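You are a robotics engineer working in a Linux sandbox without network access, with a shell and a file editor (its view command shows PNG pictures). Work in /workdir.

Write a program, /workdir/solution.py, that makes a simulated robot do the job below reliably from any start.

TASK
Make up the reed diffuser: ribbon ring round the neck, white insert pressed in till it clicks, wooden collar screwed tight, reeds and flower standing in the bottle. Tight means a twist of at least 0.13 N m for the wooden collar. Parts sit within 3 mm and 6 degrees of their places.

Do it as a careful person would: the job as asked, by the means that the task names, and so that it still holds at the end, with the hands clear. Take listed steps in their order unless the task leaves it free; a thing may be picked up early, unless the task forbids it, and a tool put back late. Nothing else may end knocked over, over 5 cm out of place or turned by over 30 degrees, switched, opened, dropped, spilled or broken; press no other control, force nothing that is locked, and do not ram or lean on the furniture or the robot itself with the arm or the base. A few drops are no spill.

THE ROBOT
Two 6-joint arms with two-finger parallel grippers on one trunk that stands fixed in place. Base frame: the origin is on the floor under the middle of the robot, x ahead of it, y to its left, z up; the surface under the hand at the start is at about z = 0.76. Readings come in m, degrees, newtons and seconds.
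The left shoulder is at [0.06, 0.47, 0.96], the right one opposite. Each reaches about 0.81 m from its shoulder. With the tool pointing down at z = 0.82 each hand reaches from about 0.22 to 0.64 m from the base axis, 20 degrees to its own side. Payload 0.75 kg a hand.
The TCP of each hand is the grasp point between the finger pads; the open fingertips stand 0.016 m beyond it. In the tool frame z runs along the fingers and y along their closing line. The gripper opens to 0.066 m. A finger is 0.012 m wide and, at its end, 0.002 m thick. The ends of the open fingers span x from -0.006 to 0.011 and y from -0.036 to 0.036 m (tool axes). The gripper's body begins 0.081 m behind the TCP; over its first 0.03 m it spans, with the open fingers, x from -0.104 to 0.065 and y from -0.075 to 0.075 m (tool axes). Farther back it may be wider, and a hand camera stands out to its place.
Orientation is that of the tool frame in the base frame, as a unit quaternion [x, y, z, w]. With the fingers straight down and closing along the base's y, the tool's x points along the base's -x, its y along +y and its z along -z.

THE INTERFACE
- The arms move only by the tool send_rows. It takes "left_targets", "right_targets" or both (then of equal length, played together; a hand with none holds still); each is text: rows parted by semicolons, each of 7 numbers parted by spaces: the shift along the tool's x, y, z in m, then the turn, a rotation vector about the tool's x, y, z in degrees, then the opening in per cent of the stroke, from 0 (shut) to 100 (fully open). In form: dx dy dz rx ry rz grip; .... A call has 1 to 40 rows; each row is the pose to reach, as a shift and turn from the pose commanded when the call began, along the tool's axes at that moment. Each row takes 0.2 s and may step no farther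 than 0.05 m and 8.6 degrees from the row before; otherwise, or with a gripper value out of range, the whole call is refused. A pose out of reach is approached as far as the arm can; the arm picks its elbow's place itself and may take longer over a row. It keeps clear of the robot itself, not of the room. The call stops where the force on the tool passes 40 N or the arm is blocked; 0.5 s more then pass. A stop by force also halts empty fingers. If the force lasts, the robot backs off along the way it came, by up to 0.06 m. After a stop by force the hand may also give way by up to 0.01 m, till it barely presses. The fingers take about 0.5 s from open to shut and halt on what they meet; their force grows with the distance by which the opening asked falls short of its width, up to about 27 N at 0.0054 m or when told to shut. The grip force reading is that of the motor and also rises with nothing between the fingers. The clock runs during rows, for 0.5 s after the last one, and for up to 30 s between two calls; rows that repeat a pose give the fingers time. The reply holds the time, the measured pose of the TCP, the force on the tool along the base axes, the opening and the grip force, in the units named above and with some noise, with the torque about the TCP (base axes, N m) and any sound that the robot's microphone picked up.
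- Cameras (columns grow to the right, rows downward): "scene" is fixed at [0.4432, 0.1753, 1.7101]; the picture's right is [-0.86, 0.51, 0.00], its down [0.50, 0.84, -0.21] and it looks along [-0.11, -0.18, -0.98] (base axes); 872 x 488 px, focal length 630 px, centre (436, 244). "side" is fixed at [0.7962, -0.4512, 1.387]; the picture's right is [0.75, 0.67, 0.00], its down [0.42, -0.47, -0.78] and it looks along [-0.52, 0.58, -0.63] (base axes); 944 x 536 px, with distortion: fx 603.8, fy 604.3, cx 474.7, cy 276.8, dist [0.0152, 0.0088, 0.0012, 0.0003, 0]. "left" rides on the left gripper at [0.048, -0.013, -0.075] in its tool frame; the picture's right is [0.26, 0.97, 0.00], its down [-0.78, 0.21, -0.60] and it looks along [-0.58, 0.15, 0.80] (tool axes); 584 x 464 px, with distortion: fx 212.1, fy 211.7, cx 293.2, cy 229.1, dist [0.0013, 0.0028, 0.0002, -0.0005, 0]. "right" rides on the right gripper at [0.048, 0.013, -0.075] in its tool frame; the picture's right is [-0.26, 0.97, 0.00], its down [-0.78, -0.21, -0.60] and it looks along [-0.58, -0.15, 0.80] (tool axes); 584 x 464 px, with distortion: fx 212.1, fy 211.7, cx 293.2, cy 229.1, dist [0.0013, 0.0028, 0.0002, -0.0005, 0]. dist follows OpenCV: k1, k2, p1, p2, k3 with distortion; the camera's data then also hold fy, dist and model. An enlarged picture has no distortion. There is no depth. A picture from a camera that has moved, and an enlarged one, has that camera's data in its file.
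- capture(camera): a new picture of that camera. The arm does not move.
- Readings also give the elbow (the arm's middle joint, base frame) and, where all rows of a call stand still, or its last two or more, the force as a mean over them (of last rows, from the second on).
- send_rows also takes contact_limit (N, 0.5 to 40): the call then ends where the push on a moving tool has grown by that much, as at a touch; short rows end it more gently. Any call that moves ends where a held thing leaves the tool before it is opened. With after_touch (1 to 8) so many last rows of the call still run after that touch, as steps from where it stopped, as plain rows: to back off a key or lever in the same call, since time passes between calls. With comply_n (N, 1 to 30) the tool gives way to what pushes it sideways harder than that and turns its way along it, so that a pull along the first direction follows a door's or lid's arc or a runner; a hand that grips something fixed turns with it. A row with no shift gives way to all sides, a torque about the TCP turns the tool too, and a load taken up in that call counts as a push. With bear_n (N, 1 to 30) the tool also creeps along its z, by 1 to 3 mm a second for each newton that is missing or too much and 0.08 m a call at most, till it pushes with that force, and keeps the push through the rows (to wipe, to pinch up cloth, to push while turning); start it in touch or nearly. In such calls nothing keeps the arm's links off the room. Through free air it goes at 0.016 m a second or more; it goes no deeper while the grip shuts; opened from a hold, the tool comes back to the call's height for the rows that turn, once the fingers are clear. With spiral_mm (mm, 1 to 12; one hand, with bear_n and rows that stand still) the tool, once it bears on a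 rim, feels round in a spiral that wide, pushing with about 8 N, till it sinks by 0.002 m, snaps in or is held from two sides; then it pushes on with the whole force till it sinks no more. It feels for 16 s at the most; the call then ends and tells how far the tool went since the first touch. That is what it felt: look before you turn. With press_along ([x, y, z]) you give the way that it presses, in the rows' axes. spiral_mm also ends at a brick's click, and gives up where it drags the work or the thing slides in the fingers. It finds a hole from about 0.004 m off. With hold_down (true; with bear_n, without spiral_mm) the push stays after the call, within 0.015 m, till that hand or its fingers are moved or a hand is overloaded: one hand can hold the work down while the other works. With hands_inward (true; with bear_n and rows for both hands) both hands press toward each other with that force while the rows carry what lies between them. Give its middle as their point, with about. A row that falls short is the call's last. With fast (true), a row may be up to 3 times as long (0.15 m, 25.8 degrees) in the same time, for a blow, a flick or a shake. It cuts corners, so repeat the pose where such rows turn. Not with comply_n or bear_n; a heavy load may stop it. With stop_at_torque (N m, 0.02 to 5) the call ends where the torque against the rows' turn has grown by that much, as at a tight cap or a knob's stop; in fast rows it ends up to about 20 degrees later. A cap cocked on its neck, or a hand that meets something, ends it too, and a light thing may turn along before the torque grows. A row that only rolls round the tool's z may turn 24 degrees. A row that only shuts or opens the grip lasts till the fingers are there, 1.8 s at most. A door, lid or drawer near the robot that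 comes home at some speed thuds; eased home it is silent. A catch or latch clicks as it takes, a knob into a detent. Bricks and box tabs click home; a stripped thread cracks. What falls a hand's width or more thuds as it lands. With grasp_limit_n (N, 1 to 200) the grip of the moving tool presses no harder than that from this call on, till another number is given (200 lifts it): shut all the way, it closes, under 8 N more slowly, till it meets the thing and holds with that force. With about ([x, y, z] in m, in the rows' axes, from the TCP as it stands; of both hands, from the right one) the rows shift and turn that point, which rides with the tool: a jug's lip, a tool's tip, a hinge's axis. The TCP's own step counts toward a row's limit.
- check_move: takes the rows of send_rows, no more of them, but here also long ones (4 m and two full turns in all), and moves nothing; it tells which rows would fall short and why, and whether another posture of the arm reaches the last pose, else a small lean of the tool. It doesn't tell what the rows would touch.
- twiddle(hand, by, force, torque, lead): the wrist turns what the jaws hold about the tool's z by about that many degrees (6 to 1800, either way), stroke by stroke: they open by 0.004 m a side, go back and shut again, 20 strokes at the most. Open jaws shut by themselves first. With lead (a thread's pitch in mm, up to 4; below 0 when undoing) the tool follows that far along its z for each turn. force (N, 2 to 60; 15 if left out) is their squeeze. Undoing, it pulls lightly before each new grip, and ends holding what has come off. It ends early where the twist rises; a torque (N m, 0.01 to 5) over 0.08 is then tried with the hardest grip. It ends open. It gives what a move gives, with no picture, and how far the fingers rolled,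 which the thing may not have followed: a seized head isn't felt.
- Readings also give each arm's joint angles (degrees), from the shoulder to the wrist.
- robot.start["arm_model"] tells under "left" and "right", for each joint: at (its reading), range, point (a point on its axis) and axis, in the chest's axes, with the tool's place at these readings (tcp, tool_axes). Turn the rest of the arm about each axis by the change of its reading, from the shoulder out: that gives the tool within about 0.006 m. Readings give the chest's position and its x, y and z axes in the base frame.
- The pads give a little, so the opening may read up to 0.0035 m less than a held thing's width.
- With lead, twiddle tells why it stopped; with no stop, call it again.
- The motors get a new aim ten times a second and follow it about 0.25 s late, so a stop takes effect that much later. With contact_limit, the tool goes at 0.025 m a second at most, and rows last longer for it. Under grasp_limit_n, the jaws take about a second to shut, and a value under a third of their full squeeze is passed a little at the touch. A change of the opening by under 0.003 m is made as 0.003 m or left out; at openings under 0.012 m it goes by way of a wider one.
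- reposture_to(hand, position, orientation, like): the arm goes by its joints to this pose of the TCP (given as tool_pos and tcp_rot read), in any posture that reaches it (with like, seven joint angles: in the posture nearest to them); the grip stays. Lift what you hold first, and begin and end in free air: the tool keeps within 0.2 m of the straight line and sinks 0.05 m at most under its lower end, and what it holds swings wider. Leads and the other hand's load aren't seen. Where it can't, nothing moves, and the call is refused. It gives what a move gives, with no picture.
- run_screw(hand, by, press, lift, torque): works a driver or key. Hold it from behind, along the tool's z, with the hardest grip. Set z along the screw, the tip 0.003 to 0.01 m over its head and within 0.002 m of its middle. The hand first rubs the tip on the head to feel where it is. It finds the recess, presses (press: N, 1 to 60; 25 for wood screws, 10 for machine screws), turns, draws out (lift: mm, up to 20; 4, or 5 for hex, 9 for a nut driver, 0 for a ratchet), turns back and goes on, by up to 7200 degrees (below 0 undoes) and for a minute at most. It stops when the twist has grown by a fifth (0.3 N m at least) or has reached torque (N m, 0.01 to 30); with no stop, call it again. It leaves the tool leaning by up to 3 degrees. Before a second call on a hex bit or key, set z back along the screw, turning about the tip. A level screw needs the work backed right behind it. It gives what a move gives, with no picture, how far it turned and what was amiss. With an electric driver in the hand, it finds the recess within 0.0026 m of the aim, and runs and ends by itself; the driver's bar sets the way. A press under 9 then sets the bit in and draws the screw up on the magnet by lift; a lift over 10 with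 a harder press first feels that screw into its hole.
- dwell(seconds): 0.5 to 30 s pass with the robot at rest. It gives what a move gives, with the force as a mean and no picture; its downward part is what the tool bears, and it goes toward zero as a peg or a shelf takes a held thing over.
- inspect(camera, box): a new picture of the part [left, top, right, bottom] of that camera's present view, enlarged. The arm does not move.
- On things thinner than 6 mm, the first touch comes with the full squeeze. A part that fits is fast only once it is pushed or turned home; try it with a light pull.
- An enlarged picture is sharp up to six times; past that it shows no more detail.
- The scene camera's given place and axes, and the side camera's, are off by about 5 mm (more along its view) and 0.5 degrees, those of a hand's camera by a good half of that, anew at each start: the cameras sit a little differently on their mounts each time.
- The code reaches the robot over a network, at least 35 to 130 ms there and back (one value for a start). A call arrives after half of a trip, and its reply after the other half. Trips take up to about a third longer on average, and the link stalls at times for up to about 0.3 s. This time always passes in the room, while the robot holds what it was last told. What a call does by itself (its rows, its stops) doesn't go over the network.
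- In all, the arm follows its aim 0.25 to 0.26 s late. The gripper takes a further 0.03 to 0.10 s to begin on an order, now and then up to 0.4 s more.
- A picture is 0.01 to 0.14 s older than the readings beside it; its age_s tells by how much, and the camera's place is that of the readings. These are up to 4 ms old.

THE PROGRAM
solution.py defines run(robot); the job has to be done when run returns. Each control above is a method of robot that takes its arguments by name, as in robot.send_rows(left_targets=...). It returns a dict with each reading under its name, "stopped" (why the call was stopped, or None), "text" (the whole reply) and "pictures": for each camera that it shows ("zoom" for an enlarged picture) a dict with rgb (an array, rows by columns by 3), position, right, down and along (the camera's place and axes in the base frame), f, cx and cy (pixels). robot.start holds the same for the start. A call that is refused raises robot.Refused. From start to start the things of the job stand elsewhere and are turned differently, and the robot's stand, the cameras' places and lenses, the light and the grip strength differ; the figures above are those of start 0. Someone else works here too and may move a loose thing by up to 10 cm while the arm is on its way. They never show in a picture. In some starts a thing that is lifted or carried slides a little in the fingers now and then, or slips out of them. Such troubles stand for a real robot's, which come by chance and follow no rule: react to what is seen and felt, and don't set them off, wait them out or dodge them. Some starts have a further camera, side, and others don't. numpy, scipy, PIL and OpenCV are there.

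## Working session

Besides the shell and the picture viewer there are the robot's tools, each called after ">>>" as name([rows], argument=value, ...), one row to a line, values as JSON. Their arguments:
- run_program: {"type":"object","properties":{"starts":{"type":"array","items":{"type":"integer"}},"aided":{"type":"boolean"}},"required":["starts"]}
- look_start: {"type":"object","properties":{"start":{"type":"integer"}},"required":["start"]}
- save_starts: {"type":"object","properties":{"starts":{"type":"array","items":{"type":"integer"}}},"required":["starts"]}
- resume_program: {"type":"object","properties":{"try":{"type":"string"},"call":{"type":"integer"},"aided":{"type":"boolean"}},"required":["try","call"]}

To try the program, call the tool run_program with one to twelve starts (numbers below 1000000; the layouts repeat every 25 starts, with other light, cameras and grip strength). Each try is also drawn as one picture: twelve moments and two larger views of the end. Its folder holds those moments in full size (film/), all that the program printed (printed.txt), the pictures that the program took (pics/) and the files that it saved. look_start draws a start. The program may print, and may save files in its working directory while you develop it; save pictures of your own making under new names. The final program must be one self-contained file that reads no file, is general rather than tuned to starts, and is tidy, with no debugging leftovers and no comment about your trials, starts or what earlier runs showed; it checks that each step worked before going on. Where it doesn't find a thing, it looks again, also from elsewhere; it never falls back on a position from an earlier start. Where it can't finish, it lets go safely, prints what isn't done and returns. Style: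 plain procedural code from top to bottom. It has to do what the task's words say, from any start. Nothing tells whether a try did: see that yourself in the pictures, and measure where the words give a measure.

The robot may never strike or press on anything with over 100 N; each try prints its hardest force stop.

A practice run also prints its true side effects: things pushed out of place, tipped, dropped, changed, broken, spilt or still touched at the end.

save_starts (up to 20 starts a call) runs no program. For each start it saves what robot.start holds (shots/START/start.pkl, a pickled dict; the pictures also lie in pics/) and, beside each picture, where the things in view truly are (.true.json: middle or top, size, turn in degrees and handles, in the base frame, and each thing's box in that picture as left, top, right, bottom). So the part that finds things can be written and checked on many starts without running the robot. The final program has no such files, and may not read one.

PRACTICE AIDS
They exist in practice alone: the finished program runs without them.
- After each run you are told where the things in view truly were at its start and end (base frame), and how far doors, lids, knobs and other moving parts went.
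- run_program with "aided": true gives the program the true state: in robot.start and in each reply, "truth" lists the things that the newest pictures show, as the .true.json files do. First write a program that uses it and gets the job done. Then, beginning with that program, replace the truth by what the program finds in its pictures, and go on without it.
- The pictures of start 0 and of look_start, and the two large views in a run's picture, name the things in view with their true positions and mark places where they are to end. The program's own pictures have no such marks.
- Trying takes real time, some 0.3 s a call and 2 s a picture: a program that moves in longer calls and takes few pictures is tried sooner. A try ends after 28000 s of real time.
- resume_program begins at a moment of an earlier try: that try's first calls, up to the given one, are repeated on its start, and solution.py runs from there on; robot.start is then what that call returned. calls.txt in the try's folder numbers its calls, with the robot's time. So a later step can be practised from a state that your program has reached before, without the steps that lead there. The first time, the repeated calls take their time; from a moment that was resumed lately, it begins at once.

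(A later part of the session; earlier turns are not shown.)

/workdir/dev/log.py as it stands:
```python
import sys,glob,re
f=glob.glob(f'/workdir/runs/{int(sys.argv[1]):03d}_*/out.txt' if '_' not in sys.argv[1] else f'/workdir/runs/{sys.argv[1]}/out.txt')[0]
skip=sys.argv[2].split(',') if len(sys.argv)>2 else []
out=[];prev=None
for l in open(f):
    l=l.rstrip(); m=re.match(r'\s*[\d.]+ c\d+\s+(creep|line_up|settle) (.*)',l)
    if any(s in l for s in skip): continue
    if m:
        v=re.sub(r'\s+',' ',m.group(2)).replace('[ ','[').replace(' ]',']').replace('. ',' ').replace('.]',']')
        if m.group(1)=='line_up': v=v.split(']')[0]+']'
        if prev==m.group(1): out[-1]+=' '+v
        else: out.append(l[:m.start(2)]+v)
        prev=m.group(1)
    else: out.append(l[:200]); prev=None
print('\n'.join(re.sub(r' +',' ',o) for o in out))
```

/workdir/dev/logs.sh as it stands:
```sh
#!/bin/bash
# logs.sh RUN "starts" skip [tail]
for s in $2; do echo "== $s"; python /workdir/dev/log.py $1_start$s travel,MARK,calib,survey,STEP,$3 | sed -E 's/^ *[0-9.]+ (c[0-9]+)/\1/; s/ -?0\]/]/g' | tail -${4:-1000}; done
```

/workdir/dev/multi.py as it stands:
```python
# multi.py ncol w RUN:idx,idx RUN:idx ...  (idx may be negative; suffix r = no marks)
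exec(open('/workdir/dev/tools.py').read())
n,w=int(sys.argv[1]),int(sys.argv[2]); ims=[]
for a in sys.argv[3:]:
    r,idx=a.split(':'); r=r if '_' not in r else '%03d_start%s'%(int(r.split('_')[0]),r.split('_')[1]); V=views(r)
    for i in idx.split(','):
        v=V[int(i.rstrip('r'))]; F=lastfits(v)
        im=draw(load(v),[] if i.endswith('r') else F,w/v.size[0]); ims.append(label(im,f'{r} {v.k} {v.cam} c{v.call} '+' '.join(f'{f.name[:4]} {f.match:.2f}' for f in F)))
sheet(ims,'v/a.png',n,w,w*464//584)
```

```bash
cd /workdir; cat src/p6_parts.py
```

```text
# ---------------------------------------------------------------- taking and setting down the round parts

# How each part is held: its width, the grip force, the height on it where the pads' middle line
# crosses its axis, and the height of the fingers' lowest corner.
GRASP = {"ring": Record(width=0.040, force=12, height=0.007, floor=0.002),
         "insert": Record(width=0.026, force=200, height=0.012, floor=0.0072),
         "collar": Record(width=0.039, force=200, height=0.016, floor=0.006),
         "bottle": Record(width=0.026, force=200, height=0.111, floor=0.103)}
BEARINGS = np.arange(0, 360, 15.0)
# The tool's leans and rolls for taking a part, from the best to the worst.
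LEANS = [(0, 0), (10, 0), (10, 180), (20, 0), (20, 180), (30, 180), (40, 180), (50, 180), (30, 0), (40, 0), (50, 0)]


def grip_point(name, lean):
    """The point of the tool that goes to a part's axis."""
    grasp, lean = GRASP[name], np.radians(lean)
    return (FINGERTIP - (grasp.height - grasp.floor - 0.006 * np.sin(lean)) / np.cos(lean)) * Z


def bottle_parts(cell):
    return ("bottle", *cell.fitted)


def merits(cell, arm, point, place, axes, hand, but=(), spare=0.03):
    """For each way to turn the tool: the posture that has its point at place, and from 0 to 1 how well it suits."""
    joints = joints_for(arm, place - axes @ point, axes)
    merit = np.minimum(range_left(joints) / 6, range_left(joints + 10 * RAISE) / 2)
    avoid = obstacles(cell, arm, but, other=False)
    for rise in (0, 3, 6, 9):
        able = merit > 0
        gap = clearance(arm, joints[able] + rise * RAISE, hand, avoid, spare)
        merit[able] = np.minimum(merit[able], (gap - 0.002) / 0.016)
    return joints, np.minimum(merit, 1)


def awkwardness(joints):
    return 0.0015 * np.abs(joints[..., 3]) + 0.0005 * np.abs(joints[..., 5])


def best_pose(cell, arm, point, place, axes, hand, but=(), allowed=True):
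    """The best of the ways to turn the tool; its score is below 0 if none will do."""
    joints, merit = merits(cell, arm, point, place, axes, hand, but)
    score = np.where((merit > 0) & allowed, 1 + merit - awkwardness(joints), -9)
    best = np.argmax(score)
    return Record(arm=arm, point=point, axes=axes[best], joints=joints[best], score=score[best])


def waist_bearings(arm, place):
    """Bearings of the tool at which its fingers close about the way that the waist moves them."""
    return heading(place - arm.shoulder) + np.array([-24, -12, 0, 12, 24, 156, 204])


def plan_carry(cell, thing, goal):
    """The best hand and lean to take a part and to hold it over a goal; None if no hand can do both.

    Work at the bottle's neck takes an almost upright tool, whose camera sees both the part and the bottle.
    """
    name, grasp, plans = thing.name, GRASP[thing.name], []
    hand, to_neck = hand_beads(min(grasp.width + 0.022, STROKE)), goal[2] > TABLE + 0.05
    but = (name,) + bottle_parts(cell) * bool(to_neck)
    for rank, (lean, roll) in enumerate(LEANS[:(2 if name == "insert" else 4) if to_neck else None]):
        axes, point = tool_axes(BEARINGS, lean, roll), grip_point(name, lean)
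        beside_bow = np.abs(axes[:, :, 1] @ thing.axes[:, 1]) < 0.33 if name == "ring" else True
        for arm in cell.arms:
            plan = best_pose(cell, arm, point, thing.place + grasp.height * Z, axes, hand,
                             but if thing.place[2] > TABLE + 0.05 else (name,), beside_bow)
            if plan.score > 0:
                there = tool_axes(waist_bearings(arm, goal), lean, roll) if name == "insert" and to_neck else axes
                plan.score = min(plan.score, best_pose(cell, arm, point, goal + grasp.height * Z, there, hand, but).score)
                plan.score -= 0.04 * rank
                plans.append(plan)
        if any(plan.score > 1.6 for plan in plans):
            break
    return max((plan for plan in plans if plan.score > 0), key=lambda plan: plan.score, default=None)


def go_over(cell, arm, joints, height):
    """Bring a hand to stand some height over a posture, with the other arm out of the way."""
    park(cell, other_arm(cell, arm))
    travel(cell, arm, raised(arm, joints, height))


def look_at_part(cell, arm, name, within):
    """Measure a part on the table with a hand's camera, and check that it is within a distance of its mapped place."""
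    thing = cell.things[name]
    top = STACK[name][-1][2] * Z
    for spare, radius in ((0.04, 0.012), (0.5, 0.12)):
        view = look(cell, arm, thing.place + [0 * top, top], spare)
        found = locate(cell, view, name, thing.place, radius)
        if found:
            set_thing(cell, on_table(view, found))
            dbg("   seen", name, np.round((cell.things[name].place - thing.place)[:2] * 1000, 1), round(found.match, 2))  #DBG
            if norm(cell.things[name].place - thing.place) < within:
                return found
            break
    raise RuntimeError(f"the {name} isn't where it was")


def holding(arm):
    if arm.load.name in BARE:
        return 0.0003 < arm.opening < 0.006
    return -0.006 < arm.opening - GRASP[arm.load.name].width < 0.004


def close_on(cell, name, plan):
    """Come down on a part that the hand is lined up with, and grasp it."""
    arm, grasp, thing = plan.arm, GRASP[name], cell.things[name]
    if lower(cell, arm, plan.point, along(thing, grasp.height)[2], 0.0012) > 0.004:
        raise RuntimeError(f"the hand doesn't get down to the {name}")
    dbg("   at grasp", (point_now(arm, plan.point) - along(thing, grasp.height)) * 1000)  #DBG
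    set_grip(cell, arm, 0, grasp.force)
    hold(arm, cell.things.pop(name))
    arm.load.place[1] -= along(arm.load, grasp.height)[1]
    dbg("   opening", arm.opening)  #DBG
    if not holding(arm):
        raise RuntimeError(f"the hand missed the {name}")


def take(cell, name, plan):
    """Grasp a part that stands on the table, and lift it."""
    arm, grasp = plan.arm, GRASP[name]
    dbg("take", name, arm.side, np.round(plan.joints), round(angle_between(plan.axes[:, 2], -Z)), round(plan.score, 2))  #DBG
    set_grip(cell, arm, grasp.width + 0.022)
    go_over(cell, arm, plan.joints, 0.06)
    look_at_part(cell, arm, name, 0.01)
    line_up(cell, arm, plan.point, along(cell.things[name], grasp.height), plan.axes, 0.003)
    lower(cell, arm, plan.point, TABLE + grasp.height + 0.03, 0.004)
    look_at_part(cell, arm, name, 0.005)
    line_up(cell, arm, plan.point, along(cell.things[name], grasp.height), plan.axes, 0.0012)
    close_on(cell, name, plan)
    lift(cell, arm, 0.025 if name == "bottle" else 0.05)


def upright(arm, bearings=BEARINGS):
    """The ways to turn a tool so that its load stands upright."""
    return turn(2, bearings) @ turn(1, 180) @ swing(arm.load.axes[:, 2], -Z)


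def release(cell, arm, width):
    set_grip(cell, arm, width)
    thing, arm.load = carried(arm), None
    set_thing(cell, thing)


def free_spots(cell, thing):
    """Places on bare cloth with room round them for a thing, nearest first."""
    grid = table_grid((0.19, -0.31), (0.63, 0.31))
    own = norm(grid[..., :2] - thing.place[:2]) < (0.05 if thing.name in cell.things else 0)
    bare = band(np.maximum(level_masks(look(cell), grid, TABLE).cloth, own), 0, 0.042)
    spots = grid[::13, ::13][bare[::13, ::13] > 0.9] + TABLE * Z
    others = thing_beads([other for key, other in cell.things.items() if key != thing.name])
    spots = spots[(norm(spots[:, None, :2] - others[:, :2]) - others[:, 3]).min(axis=1) > 0.045]
    return spots[np.argsort(norm(spots - thing.place))]


def plan_set_down(cell, arm, place):
    hand = hand_beads(min(GRASP[arm.load.name].width + 0.022, STROKE))
    return best_pose(cell, arm, arm.load.place, place, upright(arm), hand)


def set_down(cell, arm, place):
    """Stand the part in a hand on the table."""
    name, plan = arm.load.name, plan_set_down(cell, arm, place)
    if plan.score < 0:
        raise RuntimeError(f"the hand can't put the {name} down")
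    travel(cell, arm, raised(arm, plan.joints, 0.03), margin=0.015, pace=0.5 if name == "bottle" else 1.0)
    line_up(cell, arm, arm.load.place, place, plan.axes, 0.004, skew=1.0)
    lower(cell, arm, arm.load.place, TABLE - 0.002)
    release(cell, arm, GRASP[name].width + 0.022)
    set_thing(cell, Record(name=name, place=place, axes=turn(2, heading(cell.things[name].axes[:, 0]))))
    lift(cell, arm, 0.05)
    look_at_part(cell, arm, name, 0.015)


def relay(cell, name, goal, score):
    """Move a part to a place from which it is easier to carry to a goal, if there is one."""
    for arm in cell.arms:
        park(cell, arm)
    thing = cell.things[name]
    spots = free_spots(cell, thing)
    shoulders = [min((arm.shoulder for arm in cell.arms), key=lambda shoulder: norm(shoulder - end)) for end in (thing.place, goal)]
    for place in spots[np.argsort(np.maximum(norm(spots - shoulders[0]), norm(spots - shoulders[1])))][:40]:
        onward = plan_carry(cell, Record(name=name, place=place, axes=thing.axes), goal)
        first = onward and onward.score > 1.5 and plan_carry(cell, thing, place)
        if first and first.score > score + 0.1:
            take(cell, name, first)
            measure_load(cell, first.arm)
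            return set_down(cell, first.arm, place)


def holder_of(cell, name):
    return next((arm for arm in cell.arms if arm.load and arm.load.name == name), None)


def fetch(cell, name):
    """Get a part into a hand that can hold it over the bottle, by way of the other hand if need be."""
    if holder_of(cell, name) is None:
        mouth = along(cell.things["bottle"], MOUTH)
        plan = plan_carry(cell, cell.things[name], mouth)
        if plan is None or plan.score < 1.15:
            relay(cell, name, mouth, plan.score if plan else 0)
            plan = plan_carry(cell, cell.things[name], mouth)
        if plan is None:
            raise RuntimeError(f"no hand can bring the {name} to the bottle")
        take(cell, name, plan)
    measure_load(cell, holder_of(cell, name))
    return holder_of(cell, name)


def fit_swung(cell, view, thing, pivot, axis):
    """Fit a part that may have swung about an axis through a pivot."""
    edges_of, best = shaded_outline if thing.name == "insert" else outline, None
    for degrees in (0, 12, -12, 24, -24, 36, -36):
        swung = spin(np.radians(degrees) * axis)
        found = Record(name=thing.name, place=pivot + swung @ (thing.place - pivot), axes=swung @ thing.axes)
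        for reach, lean in ((0.004, 8.0), (0.001, 4.0)):
            found = refit(cell, view, found, reach=reach, slack=(0.004,) * 3, lean=lean, edges_of=edges_of)
        if best is None or found.match > best.match + 0.03:
            best = found
        if best.match > 0.8:
            break
    dbg("   swung", thing.name, round(best.match, 2), np.round((best.place - thing.place) * 1000, 1), np.round(best.axes[:2, 2] * 57.3, 1))  #DBG
    dbg_compare(best)  #DBG
    return best


def fit_load(cell, arm):
    thing, grasp = carried(arm), GRASP[arm.load.name]
    pinch = along(thing, grasp.height)
    return fit_swung(cell, look(cell, arm, pinch, 0.012 + 0.5 * grasp.width), thing, pinch, tool_pose(arm)[1][:, 1])


def measure_load(cell, arm):
    """See how a hand holds its part, which may have slid or swung between the fingers."""
    found = fit_load(cell, arm)
    if not holding(arm) or not found.good:
        raise RuntimeError(f"the {found.name} has slipped in the fingers")
    hold(arm, found)


def measure_bottle(cell, arm):
    """Measure the bottle closely, from a hand that is over it. Gives the place of its mouth."""
    bottle, screens, best = cell.things["bottle"], others_than(cell, "bottle"), None
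    view = look(cell, arm, bottle.place + [0.06 * Z, (MOUTH + 0.01) * Z], 0.03)
    for shift in np.vstack([0 * Z, circle(0.0022, 0, 6)]):
        found = Record(name="bottle", place=bottle.place + shift, axes=bottle.axes)
        for reach, slack in ((0.002, (0.002, 0.002, 0.001)), (0.0007, (0.002,) * 3)):
            found = refit(cell, view, found, screens, reach=reach, slack=slack, lean=0.3, edges_of=rim_outline)
        if best is None or found.match > best.match:
            best = found
        if best.match > 0.75:
            break
    dbg("   bottle", round(best.match, 2))  #DBG
    dbg_compare(best)  #DBG
    if not best.good:
        raise RuntimeError("the bottle isn't where it was")
    set_thing(cell, on_table(view, best))
    return along(best, MOUTH)


def measure_on_neck(cell, arm, name):
    """The pose of a part that sits about upright on the bottle, as the hand over it sees it, and how far above its seat."""
    look_at_part(cell, arm, "bottle", 0.015)
    bottle = cell.things["bottle"]
    seat, best = along(bottle, SEAT[name]), None
    view = look(cell, arm, seat + STACK[name][-1][2] / 2 * Z, 0.035)
    neck = [Record(name="neck", place=bottle.place, axes=np.eye(3))] * (name == "ring")
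    for rise in (0, 0.005):
        found = Record(name=name, place=seat + rise * Z, axes=np.eye(3))
        for reach in (0.004, 0.001):
            found = refit(cell, view, found, neck, reach=reach, slack=(0.002,) * 3, lean=0.5 if name == "ring" else 3.0)
        if best is None or found.match > best.match + 0.05:
            best = found
    best.rise = (best.place - seat)[2]
    best.good = best.match > GOOD_MATCH[name] - 0.15 and norm((best.place - seat)[:2]) < 0.006
    dbg("   on neck", name, round(best.match, 2), np.round((best.place - seat) * 1000, 1), np.round(best.axes[:2, 2] * 57.3, 1))  #DBG
    return best


def check_on_neck(cell, arm, name):
    """Check that a part sits level and low on the bottle, and count it as fitted."""
    cell.things.pop(name, None)
    found = measure_on_neck(cell, arm, name)
    dbg_true(name)  #DBG
    if not found.good or found.rise > 0.008 or angle_between(found.axes[:, 2], Z) > 8:
        raise RuntimeError(f"the {name} doesn't sit right on the bottle")
    cell.fitted.append(name)
    set_thing(cell, cell.things["bottle"])


def enter_neck(cell, arm, offset):
    """Line a ring or collar up with the bottle's mouth and lower it a little over the rim.

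    Gives the place of the mouth, and the direction of the part's side that has caught on the rim, if one has.
    """
    name = arm.load.name
    plan = best_pose(cell, arm, arm.load.place, along(cell.things["bottle"], MOUTH), upright(arm), hand_beads(STROKE), bottle_parts(cell))
    if plan.score < 0:
        raise RuntimeError(f"the hand can't hold the {name} over the bottle")
    go_over(cell, arm, plan.joints, 0.055)
    look_at_part(cell, arm, "bottle", 0.015)
    for above, tolerance in ((0.025, 0.002), (0.007, 0.001), (-0.0055, 0.0005)):
        mouth = measure_bottle(cell, arm)
        if above > 0:
            measure_load(cell, arm)
        axes = swing(plan.axes @ arm.load.axes[:, 2], Z) @ plan.axes
        line_up(cell, arm, arm.load.place, mouth + offset, axes, tolerance)
        short = lower(cell, arm, arm.load.place, mouth[2] + above, 0.002 if above > 0 else 0.001)
    thought, found = carried(arm), fit_load(cell, arm)
    cocked = (thought.axes[:, 2] - found.axes[:, 2]) * [1, 1, 0]
    highest = thought.place[2] + 0.015 * norm(cocked) + max((found.place - thought.place)[2] - 0.0015, 0)
    dbg("   entered", round(short * 1000, 1), np.round((thought.place - mouth) * 1000, 1), round((highest - mouth[2]) * 1000, 1))  #DBG
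    return mouth, None if short < 0.0025 and highest < mouth[2] - 0.0025 else cocked


def slip_over_neck(cell, name, height):
    """Fetch the ring or the collar, lower it over the bottle's neck to a height, and let go."""
    arm, offset = fetch(cell, name), 0 * Z
    for _ in range(4):
        mouth, caught = enter_neck(cell, arm, offset)
        if caught is None:
            break
        offset = offset + 0.001 * unit(caught) * min(norm(caught) / 0.1, 1)
        lift(cell, arm, 0.05)
        measure_load(cell, arm)
    if caught is not None or lower(cell, arm, arm.load.place, mouth[2] - MOUTH + height) > 0.005:
        raise RuntimeError(f"the {name} doesn't go over the neck")
    release(cell, arm, GRASP[name].width + 0.02)
    lift(cell, arm, 0.06)
    return arm
```

```bash
cd /workdir; cat src/p7_insert.py src/p8_collar.py; cat dev/dbg.py | head -150
```

```text
# ---------------------------------------------------------------- the insert

# The plug has 0.2 mm of play in the bore, less than the arm can aim. Tilted, its low edge goes in first and finds the wall.
TILT, PLUG = 16.0, 0.01003


def low_edge(arm, axes):
    """The point of the tool at the lowest edge of the tilted plug, and the level direction in which that edge lies."""
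    up = axes @ arm.load.axes[:, 2]
    return arm.load.place + PLUG * unit(up * up[2] - Z) @ axes, unit(up * [1, 1, 0])


def plan_tilt(cell, arm):
    """How to hold the insert over the bottle, tilted along the fingers' closing line."""
    mouth = along(cell.things["bottle"], MOUTH)
    level = upright(arm, waist_bearings(arm, mouth))
    tilts = spin(np.radians(TILT) * np.vstack([sign * unit(np.cross(Z, level[..., 1])) for sign in (1, -1)]))
    plan = best_pose(cell, arm, arm.load.place, mouth, tilts @ np.vstack([level, level]), hand_beads(0.04), bottle_parts(cell))
    if plan.score < 0:
        raise RuntimeError("the hand can't hold the insert over the bottle")
    plan.up = plan.axes @ arm.load.axes[:, 2]
    return plan


def aim_at_bore(cell, arm, plan):
    """Bring the plug's low edge just over the bore. Gives the place of the bottle's mouth."""
    look_at_part(cell, arm, "bottle", 0.015)
    for above, tolerance in ((0.026, 0.002), (0.006, 0.0012), (0.002, 0.0008)):
        if above > 0.002:
            mouth = measure_bottle(cell, arm)
            measure_load(cell, arm)
        axes = swing(plan.axes @ arm.load.axes[:, 2], plan.up) @ plan.axes
        edge, low = low_edge(arm, axes)
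        line_up(cell, arm, edge, mouth + 0.0058 * low, axes, tolerance, skew=1.5 if above > 0.002 else 3)
        lower(cell, arm, edge, mouth[2] + above, 0.002)
    return mouth


def tipped(bottle, shift):
    """The bottle, tipped over the edge of its foot so that its mouth has moved by shift."""
    rotation, pivot = spin(np.cross(Z, shift) / MOUTH), bottle.place + STACK["bottle"][0][0] * unit(shift)
    return Record(name="bottle", place=pivot + rotation @ (bottle.place - pivot), axes=rotation @ bottle.axes)


def follows(cell, arm, mouth, shift):
    """Whether the bottle's mouth has come along by a shift, rather than stayed."""
    bottle = Record(name="bottle", place=mouth - MOUTH * Z, axes=np.eye(3))
    view = look(cell, arm, mouth - [0.05 * Z, 0 * Z], 0.035)
    fits = [refit(cell, view, guess, others_than(cell, "bottle"), reach=0.0015, slack=(0.001,) * 3, lean=1.0, edges_of=rim_outline)
            for guess in (bottle, tipped(bottle, shift))]
    moved = (along(max(fits, key=lambda found: found.count), MOUTH) - mouth) @ unit(shift)
    dbg("   follows", np.round([f.match for f in fits], 2), round(moved * 1000, 1), round(norm(shift) * 1000, 1))  #DBG
    return moved > max(norm(shift) - 0.0025, 0.002)


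def hook_into_bore(cell, arm, mouth):
    """Dip the plug's low edge into the bore and draw it sideways. Gives whether that draws the bottle along."""
    edge, low = low_edge(arm, tool_pose(arm)[1])
    dbg_where(cell, arm, "aimed", edge, low, mouth)  #DBG
    sink(cell, arm, edge, mouth[2] - 0.0022)
    dbg_where(cell, arm, "dip", edge, low, mouth)  #DBG
    if point_now(arm, edge)[2] > mouth[2] - 0.001:
        return False
    swivel(cell, arm, edge, mouth + 0.0165 * low)
    dbg_where(cell, arm, "swept", edge, low, mouth)  #DBG
    return follows(cell, arm, mouth, ((point_now(arm, edge) - mouth) @ low - PLUG) * low)


def right_in_bore(cell, arm, mouth):
    """Turn the hooked insert upright, which sinks it, and let the bottle back onto its foot. Gives whether it is well in."""
    edge, low = low_edge(arm, tool_pose(arm)[1])
    sink(cell, arm, edge, mouth[2] - 0.002)
    for out in (0.0165,) * 6 + (0.012,):
        wrist_turn(cell, arm, edge, np.radians(2) * np.cross(low, Z), 0.5 * (mouth + out * low - point_now(arm, edge)))
    dbg_where(cell, arm, "turned", edge, low, mouth)  #DBG
    sink(cell, arm, edge, mouth[2] - 0.006)
    swivel(cell, arm, edge, mouth + 0.0105 * low, 0.003)
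    dbg_where(cell, arm, "back", edge, low, mouth)  #DBG
    return point_now(arm, edge)[2] < mouth[2] - 0.0042


def set_into_bore(cell):
    """Fetch the insert, work it into the bottle's bore, and let go. Gives the hand that did it."""
    arm = fetch(cell, "insert")
    plan = plan_tilt(cell, arm)
    go_over(cell, arm, plan.joints, 0.055)
    for _ in range(6):
        mouth = aim_at_bore(cell, arm, plan)
        if hook_into_bore(cell, arm, mouth) and right_in_bore(cell, arm, mouth):
            break
        lift(cell, arm, 0.045)
    else:
        raise RuntimeError("the insert doesn't find the bore")
    release(cell, arm, arm.opening + 0.006)
    lift(cell, arm, 0.03)
    set_grip(cell, arm, 0.05)
    return arm


def press_insert(cell):
    """Press the insert home with both fingertips on its rim, harder and harder, until it clicks."""
    tip, top = FINGERTIP * Z, along(cell.things["insert"], STACK["insert"][-1][2])
    plan = max((best_pose(cell, arm, tip, top, tool_axes(BEARINGS, 0), hand_beads(0.017), bottle_parts(cell)) for arm in cell.arms),
               key=lambda plan: plan.score)
    arm = plan.arm
    if plan.score < 0:
        raise RuntimeError("no hand can press on the insert")
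    set_grip(cell, arm, 0.05)
    go_over(cell, arm, plan.joints, 0.045)
    for above, tolerance in ((0.025, 0.002), (0.004, 0.001)):
        found = measure_on_neck(cell, arm, "insert")
        if not found.good:
            raise RuntimeError("the insert doesn't show in the bottle")
        top = along(found, STACK["insert"][-1][2])
        line_up(cell, arm, tip, top, plan.axes, tolerance)
        lower(cell, arm, tip, top[2] + above, 0.003)
    set_grip(cell, arm, 0.017)
    home, start = top[2] - max(found.rise, 0), arm.aim
    goal = landing(arm, exact_joints(arm), tip, home - 0.005)
    for _ in range(30):
        reply = send(cell, arm, list(line(arm.aim, arm.aim + 0.7 * (goal - exact_joints(arm)), 3)[1:]))
        if cell.clicked or reply["stopped"] or abs(arm.force[2]) > 34 or point_now(arm, tip)[2] < home - 0.0045:
            break
    dbg("   pressed", cell.clicked, arm.force, np.round((point_now(arm, tip) - top) * 1000, 1), np.round(arm.aim - start, 1))  #DBG
    send(cell, arm, list(line(arm.aim, start + RAISE, 9)[1:]))
    lift(cell, arm, 0.04)
    if not cell.clicked:
        raise RuntimeError("the insert hasn't clicked")


# ---------------------------------------------------------------- the collar

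HOLD_POINT, SCREW_HEIGHT = 0.005 * Z, 0.126
# Side grasps on the bottle's body, with the camera on top: the tool's lean, and the height of the grasp.
HOLDS = [(70, 0.081), (65, 0.070), (60, 0.058), (55, 0.046)]


def hold_plans(cell, arm, place):
    """The ways in which an arm can hold a bottle that stands at a place, best first.

    The hand comes down short of the bottle and goes in from the side, so that no finger lands on the ring's bow.
    """
    lean, height, bearing = np.array([grasp + (bearing,) for grasp in HOLDS for bearing in np.arange(0, 360, 6)]).T
    axes, hand, short = tool_axes(bearing, lean, 180), hand_beads(STROKE), 0.01 * Z - 0.04 * turn(2, bearing)[..., 0]
    joints, before = [joints_for(arm, place + height[:, None] * Z + shift - axes @ HOLD_POINT, axes) for shift in (0, short)]
    avoid = obstacles(cell, arm, bottle_parts(cell), other=False)
    bottle = placed(np.vstack([SHAPES["bottle"], beads(line(0.1 * Z, 0.122 * Z, 3), 0.021)]), place, np.eye(3))
    merit = np.minimum(np.minimum(range_left(joints), range_left(before)) / 6, 1)
    for postures in [joints] + [before + rise * RAISE for rise in (0, 3, 6, 9)]:
        able = merit > 0
        room, own = [clearance(arm, postures[able], hand, shape, table=False) for shape in (avoid, bottle)]
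        merit[able] = np.min([merit[able], (room - 0.004) / 0.016, (own - 0.001) / 0.004], axis=0)
    return [Record(arm=arm, axes=axes[k], height=height[k], joints=joints[k], before=before[k], short=short[k], merit=merit[k])
            for k in np.argsort(0.1 * np.nan_to_num(awkwardness(joints)) - merit) if merit[k] > 0]


def plan_screwing(cell, place):
    """How one hand can turn the collar of a bottle at a place while the other holds it; None if they can't."""
    hand, best = hand_beads(0.049), None
    for arm in cell.arms:
        axes = tool_axes(BEARINGS, 0)
        joints, merit = merits(cell, arm, 0 * Z, place + SCREW_HEIGHT * Z, axes, hand, bottle_parts(cell))
        order = np.argsort(joints[:, 5] * arm.mirror[5])
        joints, merit, axes = joints[order], merit[order], axes[order]
        for holder in hold_plans(cell, other_arm(cell, arm), place)[:24] if merit.max() > 0 else ():
            centres, radii = arm_beads(holder.arm, holder.joints[None], hand_beads(0.047))
            gaps = clearance(arm, joints - 0.4 * RAISE, hand, np.c_[centres[0], radii], table=False)
            both = np.minimum(merit, (gaps - 0.001) / 0.006)
            for steps in (4, 6, 8):
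                windows = np.lib.stride_tricks.sliding_window_view(both, steps + 1).min(axis=1)
                k = np.argmax(windows)
                score = min(windows[k], holder.merit)
                if score > 0 and (best is None or score + 0.02 * steps > best.score):
                    best = Record(arm=arm, holder=holder, joints=joints[k], axes=axes[k], stroke=15 * steps, score=score + 0.02 * steps)
    return best


def place_bottle(cell):
    """Move the bottle by its neck, if it stands where one hand can't hold it while the other turns the collar."""
    bottle = cell.things["bottle"]
    here = plan_screwing(cell, bottle.place)
    dbg("place", here and round(here.score, 2))  #DBG
    if here and here.score > 0.5:
        return
    options = []
    for place in free_spots(cell, bottle):
        there = plan_screwing(cell, place)
        carry = there and there.score > (here.score + 0.15 if here else 0) and plan_carry(cell, bottle, place)
        if carry and low_way_is_clear(cell, carry, place):
            options.append((min(there.score, 0.9) + min(carry.score, 1.5) - 2 * norm(place - bottle.place), len(options), carry, place))
            if len(options) >= 8:
                break
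    if options:
        _, _, carry, place = max(options)
        dbg("   moving the bottle", np.round(place - bottle.place, 3))  #DBG
        take(cell, "bottle", carry)
        set_down(cell, carry.arm, place)
        dbg_true("bottle")  #DBG
    elif here is None:
        raise RuntimeError("there is no place to hold the bottle")


def low_way_is_clear(cell, carry, place):
    """Whether the bottle can be carried straight to a place, just above the table."""
    shift = place - cell.things["bottle"].place
    way = placed(SHAPES["bottle"], cell.things["bottle"].place + 0.03 * Z, np.eye(3))[None] + line(0 * shift, shift, 12)[3:, None] @ np.eye(3, 4)
    way, avoid = way.reshape(-1, 1, 4), obstacles(cell, carry.arm, ("bottle",), other=False)
    return np.min(norm(way[..., :3] - avoid[:, :3]) - way[..., 3] - avoid[:, 3]) > 0.012


def hold_bottle(cell, holder):
    """Take hold of the bottle's body from the side."""
    arm, bottle = holder.arm, cell.things["bottle"]
    set_grip(cell, arm, STROKE)
    go_over(cell, arm, holder.before, 0.14 - holder.height)
    found = cell.things["collar"]
    view = look(cell, arm, along(found, 0.012), 0.05)
    for reach in (0.008, 0.002):
        found = refit(cell, view, found, reach=reach, slack=(0.006,) * 3, lean=1.0)
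    dbg("   side view", round(found.match, 2), np.round((found.place - cell.things["collar"].place) * 1000, 1))  #DBG
    if found.match < 0.45 or norm((found.place - bottle.place)[:2]) > 0.012:
        raise RuntimeError("the bottle isn't where it was")
    place = np.r_[found.place[:2], TABLE + holder.height]
    line_up(cell, arm, HOLD_POINT, place + holder.short, holder.axes, 0.003, skew=1.0)
    if lower(cell, arm, HOLD_POINT, (place + holder.short)[2], 0.003) > 0.008:
        raise RuntimeError("the hand doesn't get down to the bottle")
    advance(cell, arm, HOLD_POINT, place + 0.003 * Z, holder.axes)
    set_grip(cell, arm, 0)
    dbg("   hold", arm.opening, np.round((point_now(arm, HOLD_POINT) - place) * 1000, 1), round(tool_pose(arm)[1][2, 1] * 57.3, 1))  #DBG
    if not 0.042 < arm.opening < 0.051:
        raise RuntimeError("the hand missed the bottle")


def roll(cell, arm, degrees, step=15):
    """Turn the tool about its z with the last joint alone. Gives the twist against that, in N m."""
    goal = arm.aim + np.eye(6)[5] * degrees * arm.mirror[5]
    reply = send(cell, arm, list(line(arm.aim, goal, int(abs(degrees) / step + 1.99))[1:]))
    if reply["stopped"]:
        raise RuntimeError(f"the {arm.side} hand was {reply['stopped']}")
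    return reply[arm.side + "_wrist_torque"][2]


def turn_till_tight(cell, arm, stroke_angle):
    """Turn the collar stroke by stroke, till the twist rises well over what is asked for, and does so again in a new grip."""
    twists, stalled = [0.04] * 3, False
    for _ in range(1200 // stroke_angle):
        set_grip(cell, arm, 0)
        if abs(arm.opening - GRASP["collar"].width + 0.001) > 0.004:
            raise RuntimeError("the hand missed the collar")
        turned, firm, rise = 0, 0, twists[-1] - 0.04
        while turned < stroke_angle:
            step = 3 if rise > 0.06 or firm else 10
            twists.append(roll(cell, arm, step))
            rise = twists[-1] - min(np.median(twists), 0.12)
            turned, firm = turned + step, firm + step if rise > 0.16 else max(firm - step, 0)
            if rise > 0.21 or firm >= 15:
                break
        cell.screwed += turned
        dbg("   stroke", cell.screwed, np.round(twists[-6:], 2), arm.opening, np.round(tool_pose(arm)[0] * 1000, 1))  #DBG
        stalled, again = rise > 0.21 or firm >= 15, stalled and turned <= 30
        if stalled:
            roll(cell, arm, -1.5)
        if stalled and again:
            if cell.screwed < 500:
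                raise RuntimeError("the collar sticks before it is down")
            return
        set_grip(cell, arm, 0.049)
        roll(cell, arm, 1.5 * stalled - turned, 22)
    raise RuntimeError("the collar doesn't get tight")


def screw_collar(cell):
    """Hold the bottle with one hand and screw the collar tight with the other."""
    plan = plan_screwing(cell, cell.things["bottle"].place)
    if plan is None:
        raise RuntimeError("the hands can't both get at the bottle")
    arm, holder = plan.arm, plan.holder.arm
    dbg("screw", arm.side, np.round(plan.joints), plan.stroke, round(plan.score, 2), plan.holder.height, np.round(plan.holder.joints))  #DBG
    hold_bottle(cell, plan.holder)
    set_grip(cell, arm, 0.054)
    travel(cell, arm, raised(arm, plan.joints, 0.05), margin=0.015)
    base = along(cell.things["bottle"], SEAT["collar"])
    view = look(cell, arm, base + 0.012 * Z, 0.05)
    guesses = spot(view, "collar", table_grid(base[:2] - 0.06, base[:2] + 0.06), base[2])
    found = guesses and refit(cell, view, guesses[0], reach=0.003, slack=(0.004, 0.004, 0.002), lean=2.0)
    if not found or not found.good or norm(found.place - base) > 0.015:
        raise RuntimeError("the collar doesn't show on the bottle")
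    dbg_compare(found)  #DBG
    line_up(cell, arm, 0 * Z, np.r_[found.place[:2], TABLE + SCREW_HEIGHT], plan.axes, 0.001, skew=1.0)
    if lower(cell, arm, 0 * Z, TABLE + SCREW_HEIGHT) > 0.005:
        raise RuntimeError("the hand doesn't get down to the collar")
    shift_joints(cell, arm, 0.7 * RAISE)  # Too little to lift the hand, but it keeps it from sinking.
    turn_till_tight(cell, arm, plan.stroke)
    set_thing(cell, Record(name="bottle", place=np.r_[tool_pose(arm)[0][:2], TABLE], axes=np.eye(3)))
    set_grip(cell, arm, 0.052)
    lift(cell, arm, 0.05)
    park(cell, arm)
    set_grip(cell, holder, STROKE)
    lift(cell, holder, 0.165 - plan.holder.height)
    park(cell, holder)
    dbg_true("collar", "bottle")  #DBG
import pickle as _pk, time as _time
np.set_printoptions(precision=4,suppress=True,linewidth=220)
_OUT=open('out.txt','w'); _VIEWS=[]; _ST=Record(t=0,truth={},calls=0,reeds=[],joints=False)
_N={'ribbon ring':'ring','neck insert':'insert','wooden collar':'collar','diffuser bottle':'bottle','reed block':'block','wood flower':'flower'}
def dbg(*a): print('%6.1f c%d'%(_ST.t,_ST.calls),*a,file=_OUT,flush=True)
def _truth(r):
    if 'truth' in r:
        reeds=[]
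        for t in r['truth']:
            if t['name']=='reed': reeds.append(t)
            if t['name'] in _N: _ST.truth[_N[t['name']]]=t
        if reeds: _ST.reeds=reeds
def dbg_wrap(robot):
    _truth(robot.start)
    def wrap(name):
        f=getattr(robot,name)
        def g(**k):
            r=f(**k); _ST.calls+=1; _truth(r); _ST.t=r.get('time_s',_ST.t); return r
        return g
    return Record(start=robot.start,Refused=robot.Refused,**{n:wrap(n) for n in('send_rows','capture','inspect','reposture_to','twiddle','dwell')})
def dbg_reply(cell,arm,r):
    extra=[l for l in r['text'].split('\n') if not l.startswith(('left_','right_','chest','right joints','left joints','truth','time_s'))]
    if _ST.joints: dbg('      J',arm.side[0],'aim',np.round(arm.aim,2),'lag',np.round(exact_joints(arm)-arm.aim,2),'p',np.round(tool_pose(arm)[0]*1000,1),'F',arm.force,'T',np.array(r[arm.side+'_wrist_torque']),'o',arm.opening)
    if extra: dbg('   TEXT',arm.side,' | '.join(extra)[:400])
def true_place(name):
    t=_ST.truth.get(name)
    if t is None: return None
    c=np.array(t['centre'],float)
    if name=='ring': c=c+turn(2,t['yaw'])@[0,0.003,0]
    return c-Z*t['size'][2]/2
def dbg_true(*names):
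    for n in names:
        if n=='reed': dbg('   TRUE reeds',[(t['centre'],t['tilt']) for t in _ST.reeds])
        elif n in _ST.truth: dbg('   TRUE',n,true_place(n) if n!='flower' else _ST.truth[n]['centre'],'yaw',_ST.truth[n]['yaw'],'tilt',_ST.truth[n]['tilt'])
def dbg_look(cell,v):
    v.index=len(_VIEWS); v.fits=[]
    a=v.arm
    _VIEWS.append(dict(t=_ST.t,call=_ST.calls,image=np.round(v.image*v.white).astype('u1'),white=v.white,eye=v.eye,axes=v.axes,focal=v.focal,centre=v.centre,size=v.size,screens=v.screens,
        cam=a.side if a else 'scene',tool=tool_pose(a) if a else None,opening=a.opening if a else None,fits=v.fits,truth=dict(_ST.truth),reeds=list(_ST.reeds),things={k:dict(name=t.name,place=t.place,axes=t.axes) for k,t in cell.things.items()}))
def dbg_fit(cell,v,f):
    v.fits.append({k:x for k,x in vars(f).items() if k in('name','place','axes','match','count','debug','good')})
def dbg_calibration(cell,res):
    e=[(t.place-true_place(k))[:2]*1000 for k,t in cell.things.items() if k in LANDMARKS and true_place(k) is not None]
    dbg('   calib n',len(res),'res',np.percentile(norm(res),[50,90,100]).round(1),'err',np.round(e,1).tolist())
def dbg_state(cell):
    return dict(arms=[vars(a) for a in cell.arms],cell={k:v for k,v in vars(cell).items() if k not in('robot','arms','sightings')})
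def dbg_mark(cell,tag):
    r=cell.robot; cell.robot=None
    _pk.dump(cell,open('cell_%s_%d.pkl'%(tag,_ST.calls),'wb')); cell.robot=r; dbg('MARK',tag)
def dbg_end():
    for v in _VIEWS:
        v['image']=cv2.imencode('.png',v['image'],[cv2.IMWRITE_PNG_COMPRESSION,1])[1]
    _pk.dump(_VIEWS,open('views.pkl','wb'))
def dbg_compare(f):
    t=_ST.truth.get(f.name)
    if t and f.name in('insert','bottle','collar'): dbg('   CMP',f.name,np.round((f.place+f.axes[:,2]*STACK[f.name][-1][2]/2-t['centre'])*1000,1),round(angle_between(f.axes[:,2],Z),1),t['tilt'])
def dbg_where(cell,arm,t,edge,low,mouth):
    d=point_now(arm,edge)-mouth
    if _ST.truth: look(cell,arm,mouth,0.035)
    dbg('  ',t,np.round(1000*np.array([d@low,d@np.cross(Z,low),d[2]]),1),round(angle_between(carried(arm).axes[:,2],Z),1),*[(_ST.truth[k]['tilt'],_ST.truth[k]['centre'][2]) for k in('insert','bottle') if k in _ST.truth])
def dbg_trace(v,a,b,a2,b2,m):
    if hasattr(v,'fits'): P=project(v,np.array([a,b,a2,b2])); v.fits.append(dict(name='stick%d'%len(v.fits),match=float(m),debug=(P,P,[0,0,1,1],[1,1,1,1])))
def dbg_stick(cell,arm,t):
    if _ST.truth:
        look(cell,other_arm(cell,arm)); b=_ST.truth['bottle']
        dbg('  ',t,'bottle',b['centre'],b['tilt'],[(np.round((np.array(r['centre'])-b['centre'])*1000).tolist(),r['tilt']) for r in _ST.reeds+[_ST.truth['flower']] if norm(np.array(r['centre'])-b['centre'])<0.11])
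def dbg_trouble(cell):
    if _ST.truth:
        look(cell); dbg_true('ring','insert','collar','bottle','flower','reed')
    _ST.troubles=getattr(_ST,'troubles',0)+1; dbg_mark(cell,'t%d'%_ST.troubles)
    if _ST.troubles>=7: raise SystemError('too many troubles')
```

```bash
cd /workdir; dev/logs.sh 058 7 line_up,creep,advance,stroke,vantages,righted,CMP,swung,borne 2>&1 | awk '/take flower/{f=1} f' | cut -c1-260 | head -90; ls runs/058_start7 | head -30
```

```text
c625 take flower right [32. 39. 87. 5. 57. 30.] 5 1.83 0.178
c628 seen flower [ 3. -0.6 -0.3]
c636 opening 0.0016
c637 TRUE block [ 0.301 -0.049 0.76 ] yaw -102.0 tilt 0
c637 entry flower right [ 68. 38. 71. -90. 89. -73.] 1.83
c641 watch 0.92 [-0.7 0.9 -0.4] 0.81
c643 watch 0.79 [0.3 1.1 0. ] 0.82
c643 stick [[12.9, -0.8, 0.4], [2.2, 1.5, 0.3]]
c650 watch 0.86 [ 0. 0.8 -0.3] 0.85
c652 watch 0.9 [-0.6 1.6 0.6] 0.8
c652 stick [[1.3, 3.1, -0.1], [-0.0, 0.7, -0.0]]
c652 miss [0.4 1.1 0. ]
c657 watch 0.83 [0.5 3.4 2.8] 0.27
c657 TROUBLE the flower has slipped in the fingers
c658 TRUE ring [ 0.4395 -0.084 0.8515] yaw 171.0 tilt 0
c658 TRUE insert [ 0.439 -0.084 0.8675] yaw 125.0 tilt 0
c658 TRUE collar [ 0.439 -0.084 0.863] yaw -34.0 tilt 0
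c658 TRUE bottle [ 0.439 -0.084 0.76 ] yaw -110.0 tilt 0
c658 TRUE flower [0.426, -0.074, 0.953] yaw 64.0 tilt 10
c658 TRUE reeds [([0.441, -0.085, 0.866], 10), ([0.439, -0.081, 0.866], 9), ([0.444, -0.081, 0.867], 7)]
c663 TEXT right heard: thud
c679 take flower right [ -1. 22. 121. -4. 30. -111.] 7 1.83 0.178
c682 TROUBLE the flower isn't where it was
c683 TRUE ring [ 0.4395 -0.084 0.8515] yaw 171.0 tilt 0
c683 TRUE insert [ 0.439 -0.084 0.8675] yaw 125.0 tilt 0
c683 TRUE collar [ 0.439 -0.084 0.863] yaw -34.0 tilt 0
c683 TRUE bottle [ 0.439 -0.084 0.76 ] yaw -110.0 tilt 0
c683 TRUE flower [0.37, -0.394, 0.878] yaw 91.0 tilt 171
c683 TRUE reeds [([0.441, -0.086, 0.866], 9), ([0.439, -0.082, 0.866], 9), ([0.444, -0.082, 0.866], 8)]
c701 take flower right [ 18. 35. 102. 1. 71. 83.] 28 1.83 0.178
c703 TEXT right heard: thud
c704 TROUBLE the flower isn't where it was
c705 TRUE ring [ 0.4395 -0.084 0.8515] yaw 171.0 tilt 0
c705 TRUE insert [ 0.439 -0.084 0.8675] yaw 125.0 tilt 0
c705 TRUE collar [ 0.439 -0.084 0.863] yaw -34.0 tilt 0
c705 TRUE bottle [ 0.439 -0.084 0.76 ] yaw -110.0 tilt 0
c705 TRUE flower [0.292, -0.273, 0.772] yaw 34.0 tilt 85
c705 TRUE reeds [([0.441, -0.086, 0.866], 9), ([0.439, -0.082, 0.866], 9), ([0.444, -0.082, 0.866], 8)]
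c723 take flower right [ 33. 28. 113. -7. 61. -87.] 23 1.83 0.178
c726 seen flower [ 0.5 0.4 -0. ]
c732 opening 0.0016
c733 TRUE block [ 0.301 -0.049 0.76 ] yaw -102.0 tilt 0
c733 entry flower right [ 68. 38. 72. -90. 89. -73.] 1.83
c737 watch 0.91 [-1.7 -0.5 0. ] 0.04
c737 TROUBLE the flower has slipped in the fingers
c738 TRUE ring [ 0.4395 -0.084 0.8515] yaw 171.0 tilt 0
c738 TRUE insert [ 0.439 -0.084 0.8675] yaw 125.0 tilt 0
c738 TRUE collar [ 0.439 -0.084 0.863] yaw -34.0 tilt 0
c738 TRUE bottle [ 0.439 -0.084 0.76 ] yaw -110.0 tilt 0
c738 TRUE flower [0.414, -0.087, 1.105] yaw 43.0 tilt 23
c738 TRUE reeds [([0.441, -0.086, 0.866], 9), ([0.439, -0.082, 0.866], 9), ([0.444, -0.082, 0.866], 8)]
c754 entry flower right [ 67. 38. 72. -90. 89. -72.] 1.83
c758 watch 0.92 [ 0.4 -2.9 -0.1] 0.09
c758 TROUBLE the flower has slipped in the fingers
c759 TRUE ring [ 0.4395 -0.084 0.8515] yaw 171.0 tilt 0
c759 TRUE insert [ 0.439 -0.084 0.8675] yaw 125.0 tilt 0
c759 TRUE collar [ 0.439 -0.084 0.863] yaw -34.0 tilt 0
c759 TRUE bottle [ 0.439 -0.084 0.76 ] yaw -110.0 tilt 0
c759 TRUE flower [0.415, -0.086, 1.103] yaw 43.0 tilt 23
c759 TRUE reeds [([0.441, -0.086, 0.866], 9), ([0.439, -0.082, 0.866], 9), ([0.444, -0.082, 0.866], 8)]
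c759 Traceback (most recent call last):
 File "solution.py", line 2238, in persist
 step(cell, *arguments)
 ~~~~^^^^^^^^^^^^^^^^^^
 File "solution.py", line 2189, in put_sticks
 put_stick(cell, name)
 ~~~~~~~~~^^^^^^^^^^^^
 File "solution.py", line 2143, in put_stick
 stand_in_bottle(cell, holder_of(cell, name))
 ~~~~~~~~~~~~~~~^^^^^^^^^^^^^^^^^^^^^^^^^^^^^
 File "solution.py", line 2112, in stand_in_bottle
 measure_stick(cell, arm, postures, 0.04)
 ~~~~~~~~~~~~~^^^^^^^^^^^^^^^^^^^^^^^^^^^
 File "solution.py", line 2076, in measure_stick
 planes.append(watch_stick(cell, arm, lengths, reach))
 ~~~~~~~~~~~^^^^^^^^^^^^^^^^^^^^^^^^^^^
 File "solution.py", line 2064, in watch_stick
 raise RuntimeError(f"the {arm.load.name} has slipped in the fingers")
RuntimeError: the flower has slipped in the fingers

During handling of the above exception, another exception occurred:

Traceback (most recent call last):
 File "solution.py", line 2359, in run
 try: job(cell)
 ~~~^^^^^^
 File "solution.py", line 2347, in job
 if not persist(cell,*step[1:]):
 ~~~~~~~^^^^^^^^^^^^^^^^
 File "solution.py", line 2243, in persist
calls.txt
cell_s1_52.pkl
cell_s2_52.pkl
cell_s3_168.pkl
cell_s4_230.pkl
cell_s5_253.pkl
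cell_s6_253.pkl
cell_s7_325.pkl
cell_s8_492.pkl
cell_s9_625.pkl
cell_t1_79.pkl
cell_t2_102.pkl
cell_t3_658.pkl
cell_t4_683.pkl
cell_t5_705.pkl
cell_t6_738.pkl
cell_t7_759.pkl
film
film.png
out.txt
pics
printed.txt
solution.py
views.pkl
```

```bash
cd /workdir; grep -n -E "survey|TROUBLE|TRUE reeds|take " runs/058_start8/out.txt | tail -32 | cut -c1-260
```

```text
387: 686.8 c575    survey bottle [0.2913 0.0226 0.76  ] 
389: 694.5 c578    survey reed [ 0.1892 -0.5025  0.762 ] 
390: 694.5 c578 TROUBLE no hand can bring the reed to the bottle
396: 694.5 c579    TRUE reeds [([0.285, 0.023, 0.866], 8), ([0.288, 0.026, 0.866], 8), ([0.289, 0.021, 0.866], 9)]
398: 697.7 c585    survey bottle None None
399: 697.7 c586    survey block [ 0.3262 -0.0921  0.76  ] []
400: 697.7 c587    survey flower [ 0.384  -0.2624  0.762 ] 
402: 703.9 c591    survey bottle [0.2911 0.0218 0.76  ] 
404: 706.7 c594    survey reed [ 0.1892 -0.5185  0.762 ] 
405: 706.7 c594 TROUBLE no hand can bring the reed to the bottle
411: 706.7 c595    TRUE reeds [([0.285, 0.023, 0.866], 8), ([0.288, 0.026, 0.866], 8), ([0.289, 0.021, 0.866], 9)]
413: 710.0 c601    survey bottle None None
414: 710.0 c602    survey block [ 0.3262 -0.0921  0.76  ] []
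415: 710.0 c603    survey flower [ 0.384  -0.2624  0.762 ] 
417: 718.5 c606    survey bottle [0.2906 0.0266 0.76  ] 
419: 723.6 c609    survey reed [ 0.1892 -0.5025  0.762 ] 
420: 723.6 c609 TROUBLE no hand can bring the reed to the bottle
426: 723.6 c610    TRUE reeds [([0.285, 0.023, 0.866], 8), ([0.288, 0.026, 0.866], 8), ([0.289, 0.021, 0.866], 9)]
428: 726.4 c616    survey bottle None None
429: 726.4 c617    survey block [ 0.3262 -0.0921  0.76  ] []
430: 726.4 c618    survey flower [ 0.384  -0.2624  0.762 ] 
432: 733.8 c622    survey bottle [0.2915 0.0223 0.76  ] 
434: 737.8 c625    survey reed [ 0.1892 -0.5205  0.762 ] 
435: 737.8 c625 TROUBLE no hand can bring the reed to the bottle
441: 737.8 c626    TRUE reeds [([0.285, 0.023, 0.866], 8), ([0.288, 0.026, 0.866], 8), ([0.289, 0.021, 0.866], 9)]
443: 740.4 c632    survey bottle None None
444: 740.4 c633    survey block [ 0.3262 -0.0921  0.76  ] []
445: 740.4 c634    survey flower [ 0.384  -0.2624  0.762 ] 
447: 749.0 c637    survey bottle [0.2928 0.0219 0.76  ] 
449: 754.3 c640    survey reed [ 0.1892 -0.5205  0.762 ] 
450: 754.3 c640 TROUBLE no hand can bring the reed to the bottle
456: 754.3 c641    TRUE reeds [([0.285, 0.023, 0.866], 8), ([0.288, 0.026, 0.866], 8), ([0.289, 0.021, 0.866], 9)]
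```

```bash
cd /workdir; sed -n '650,666p' runs/058_start7/calls.txt | cut -c1-200; grep -n -E " c(65[2-9]|66[0-5]) " runs/058_start7/out.txt | grep -v TRUE | cut -c1-220; python dev/at.py 3 520 58_7:650,652,657,737,758; cat dev/at.py
```

```text
650 885.7 s inspect
651 887.8 s send_rows
652 887.9 s inspect
653 890.3 s send_rows
654 891.6 s send_rows
655 893.0 s send_rows
656 894.4 s send_rows
657 894.5 s inspect
658 894.8 s capture
659 895.6 s send_rows
660 900.6 s send_rows
661 901.6 s send_rows
662 903.6 s send_rows
663 908.6 s send_rows
664 908.6 s capture
665 909.0 s inspect
666 909.2 s inspect
446: 887.8 c652    watch 0.9 [-0.6  1.6  0.6] 0.8
447: 887.8 c652    stick [[1.3, 3.1, -0.1], [-0.0, 0.7, -0.0]]
448: 887.8 c652    miss [0.4 1.1 0. ]
449: 893.0 c655    righted [-0.1  1.8  2.4  6.9 -4.9]
450: 894.4 c656    righted [-0.5 -1.1 -0.5  2.5 -3.6]
451: 894.4 c657    watch 0.83 [0.5 3.4 2.8] 0.27
452: 894.4 c657 TROUBLE the flower has slipped in the fingers
459: 894.4 c658 MARK t3
460: 895.6 c659    travel left 0 2 [ -7. -29. 108.   1.  80.  -7.] [0.072 0.221]
461: 903.6 c662    travel right 0 2 [ -8. -28. 108.   3.  80.  -6.] [0.098 0.221]
462: 908.6 c663    TEXT right heard: thud
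# at.py ncol w RUN:call,call ... -> v/a.png (views by call number)
import sys,subprocess,pickle
out=[]
for a in sys.argv[3:]:
    r,cs=a.split(':'); n='%03d_start%s'%(int(r.split('_')[0]),r.split('_')[1]); V=pickle.load(open(f'/workdir/runs/{n}/views.pkl','rb'))
    out.append(r+':'+','.join(str(min(range(len(V)),key=lambda i:abs(V[i]['call']-int(c.rstrip('r')))))+'r'*c.endswith('r') for c in cs.split(',')))
subprocess.run(['python','/workdir/dev/multi.py']+sys.argv[1:3]+out)
```

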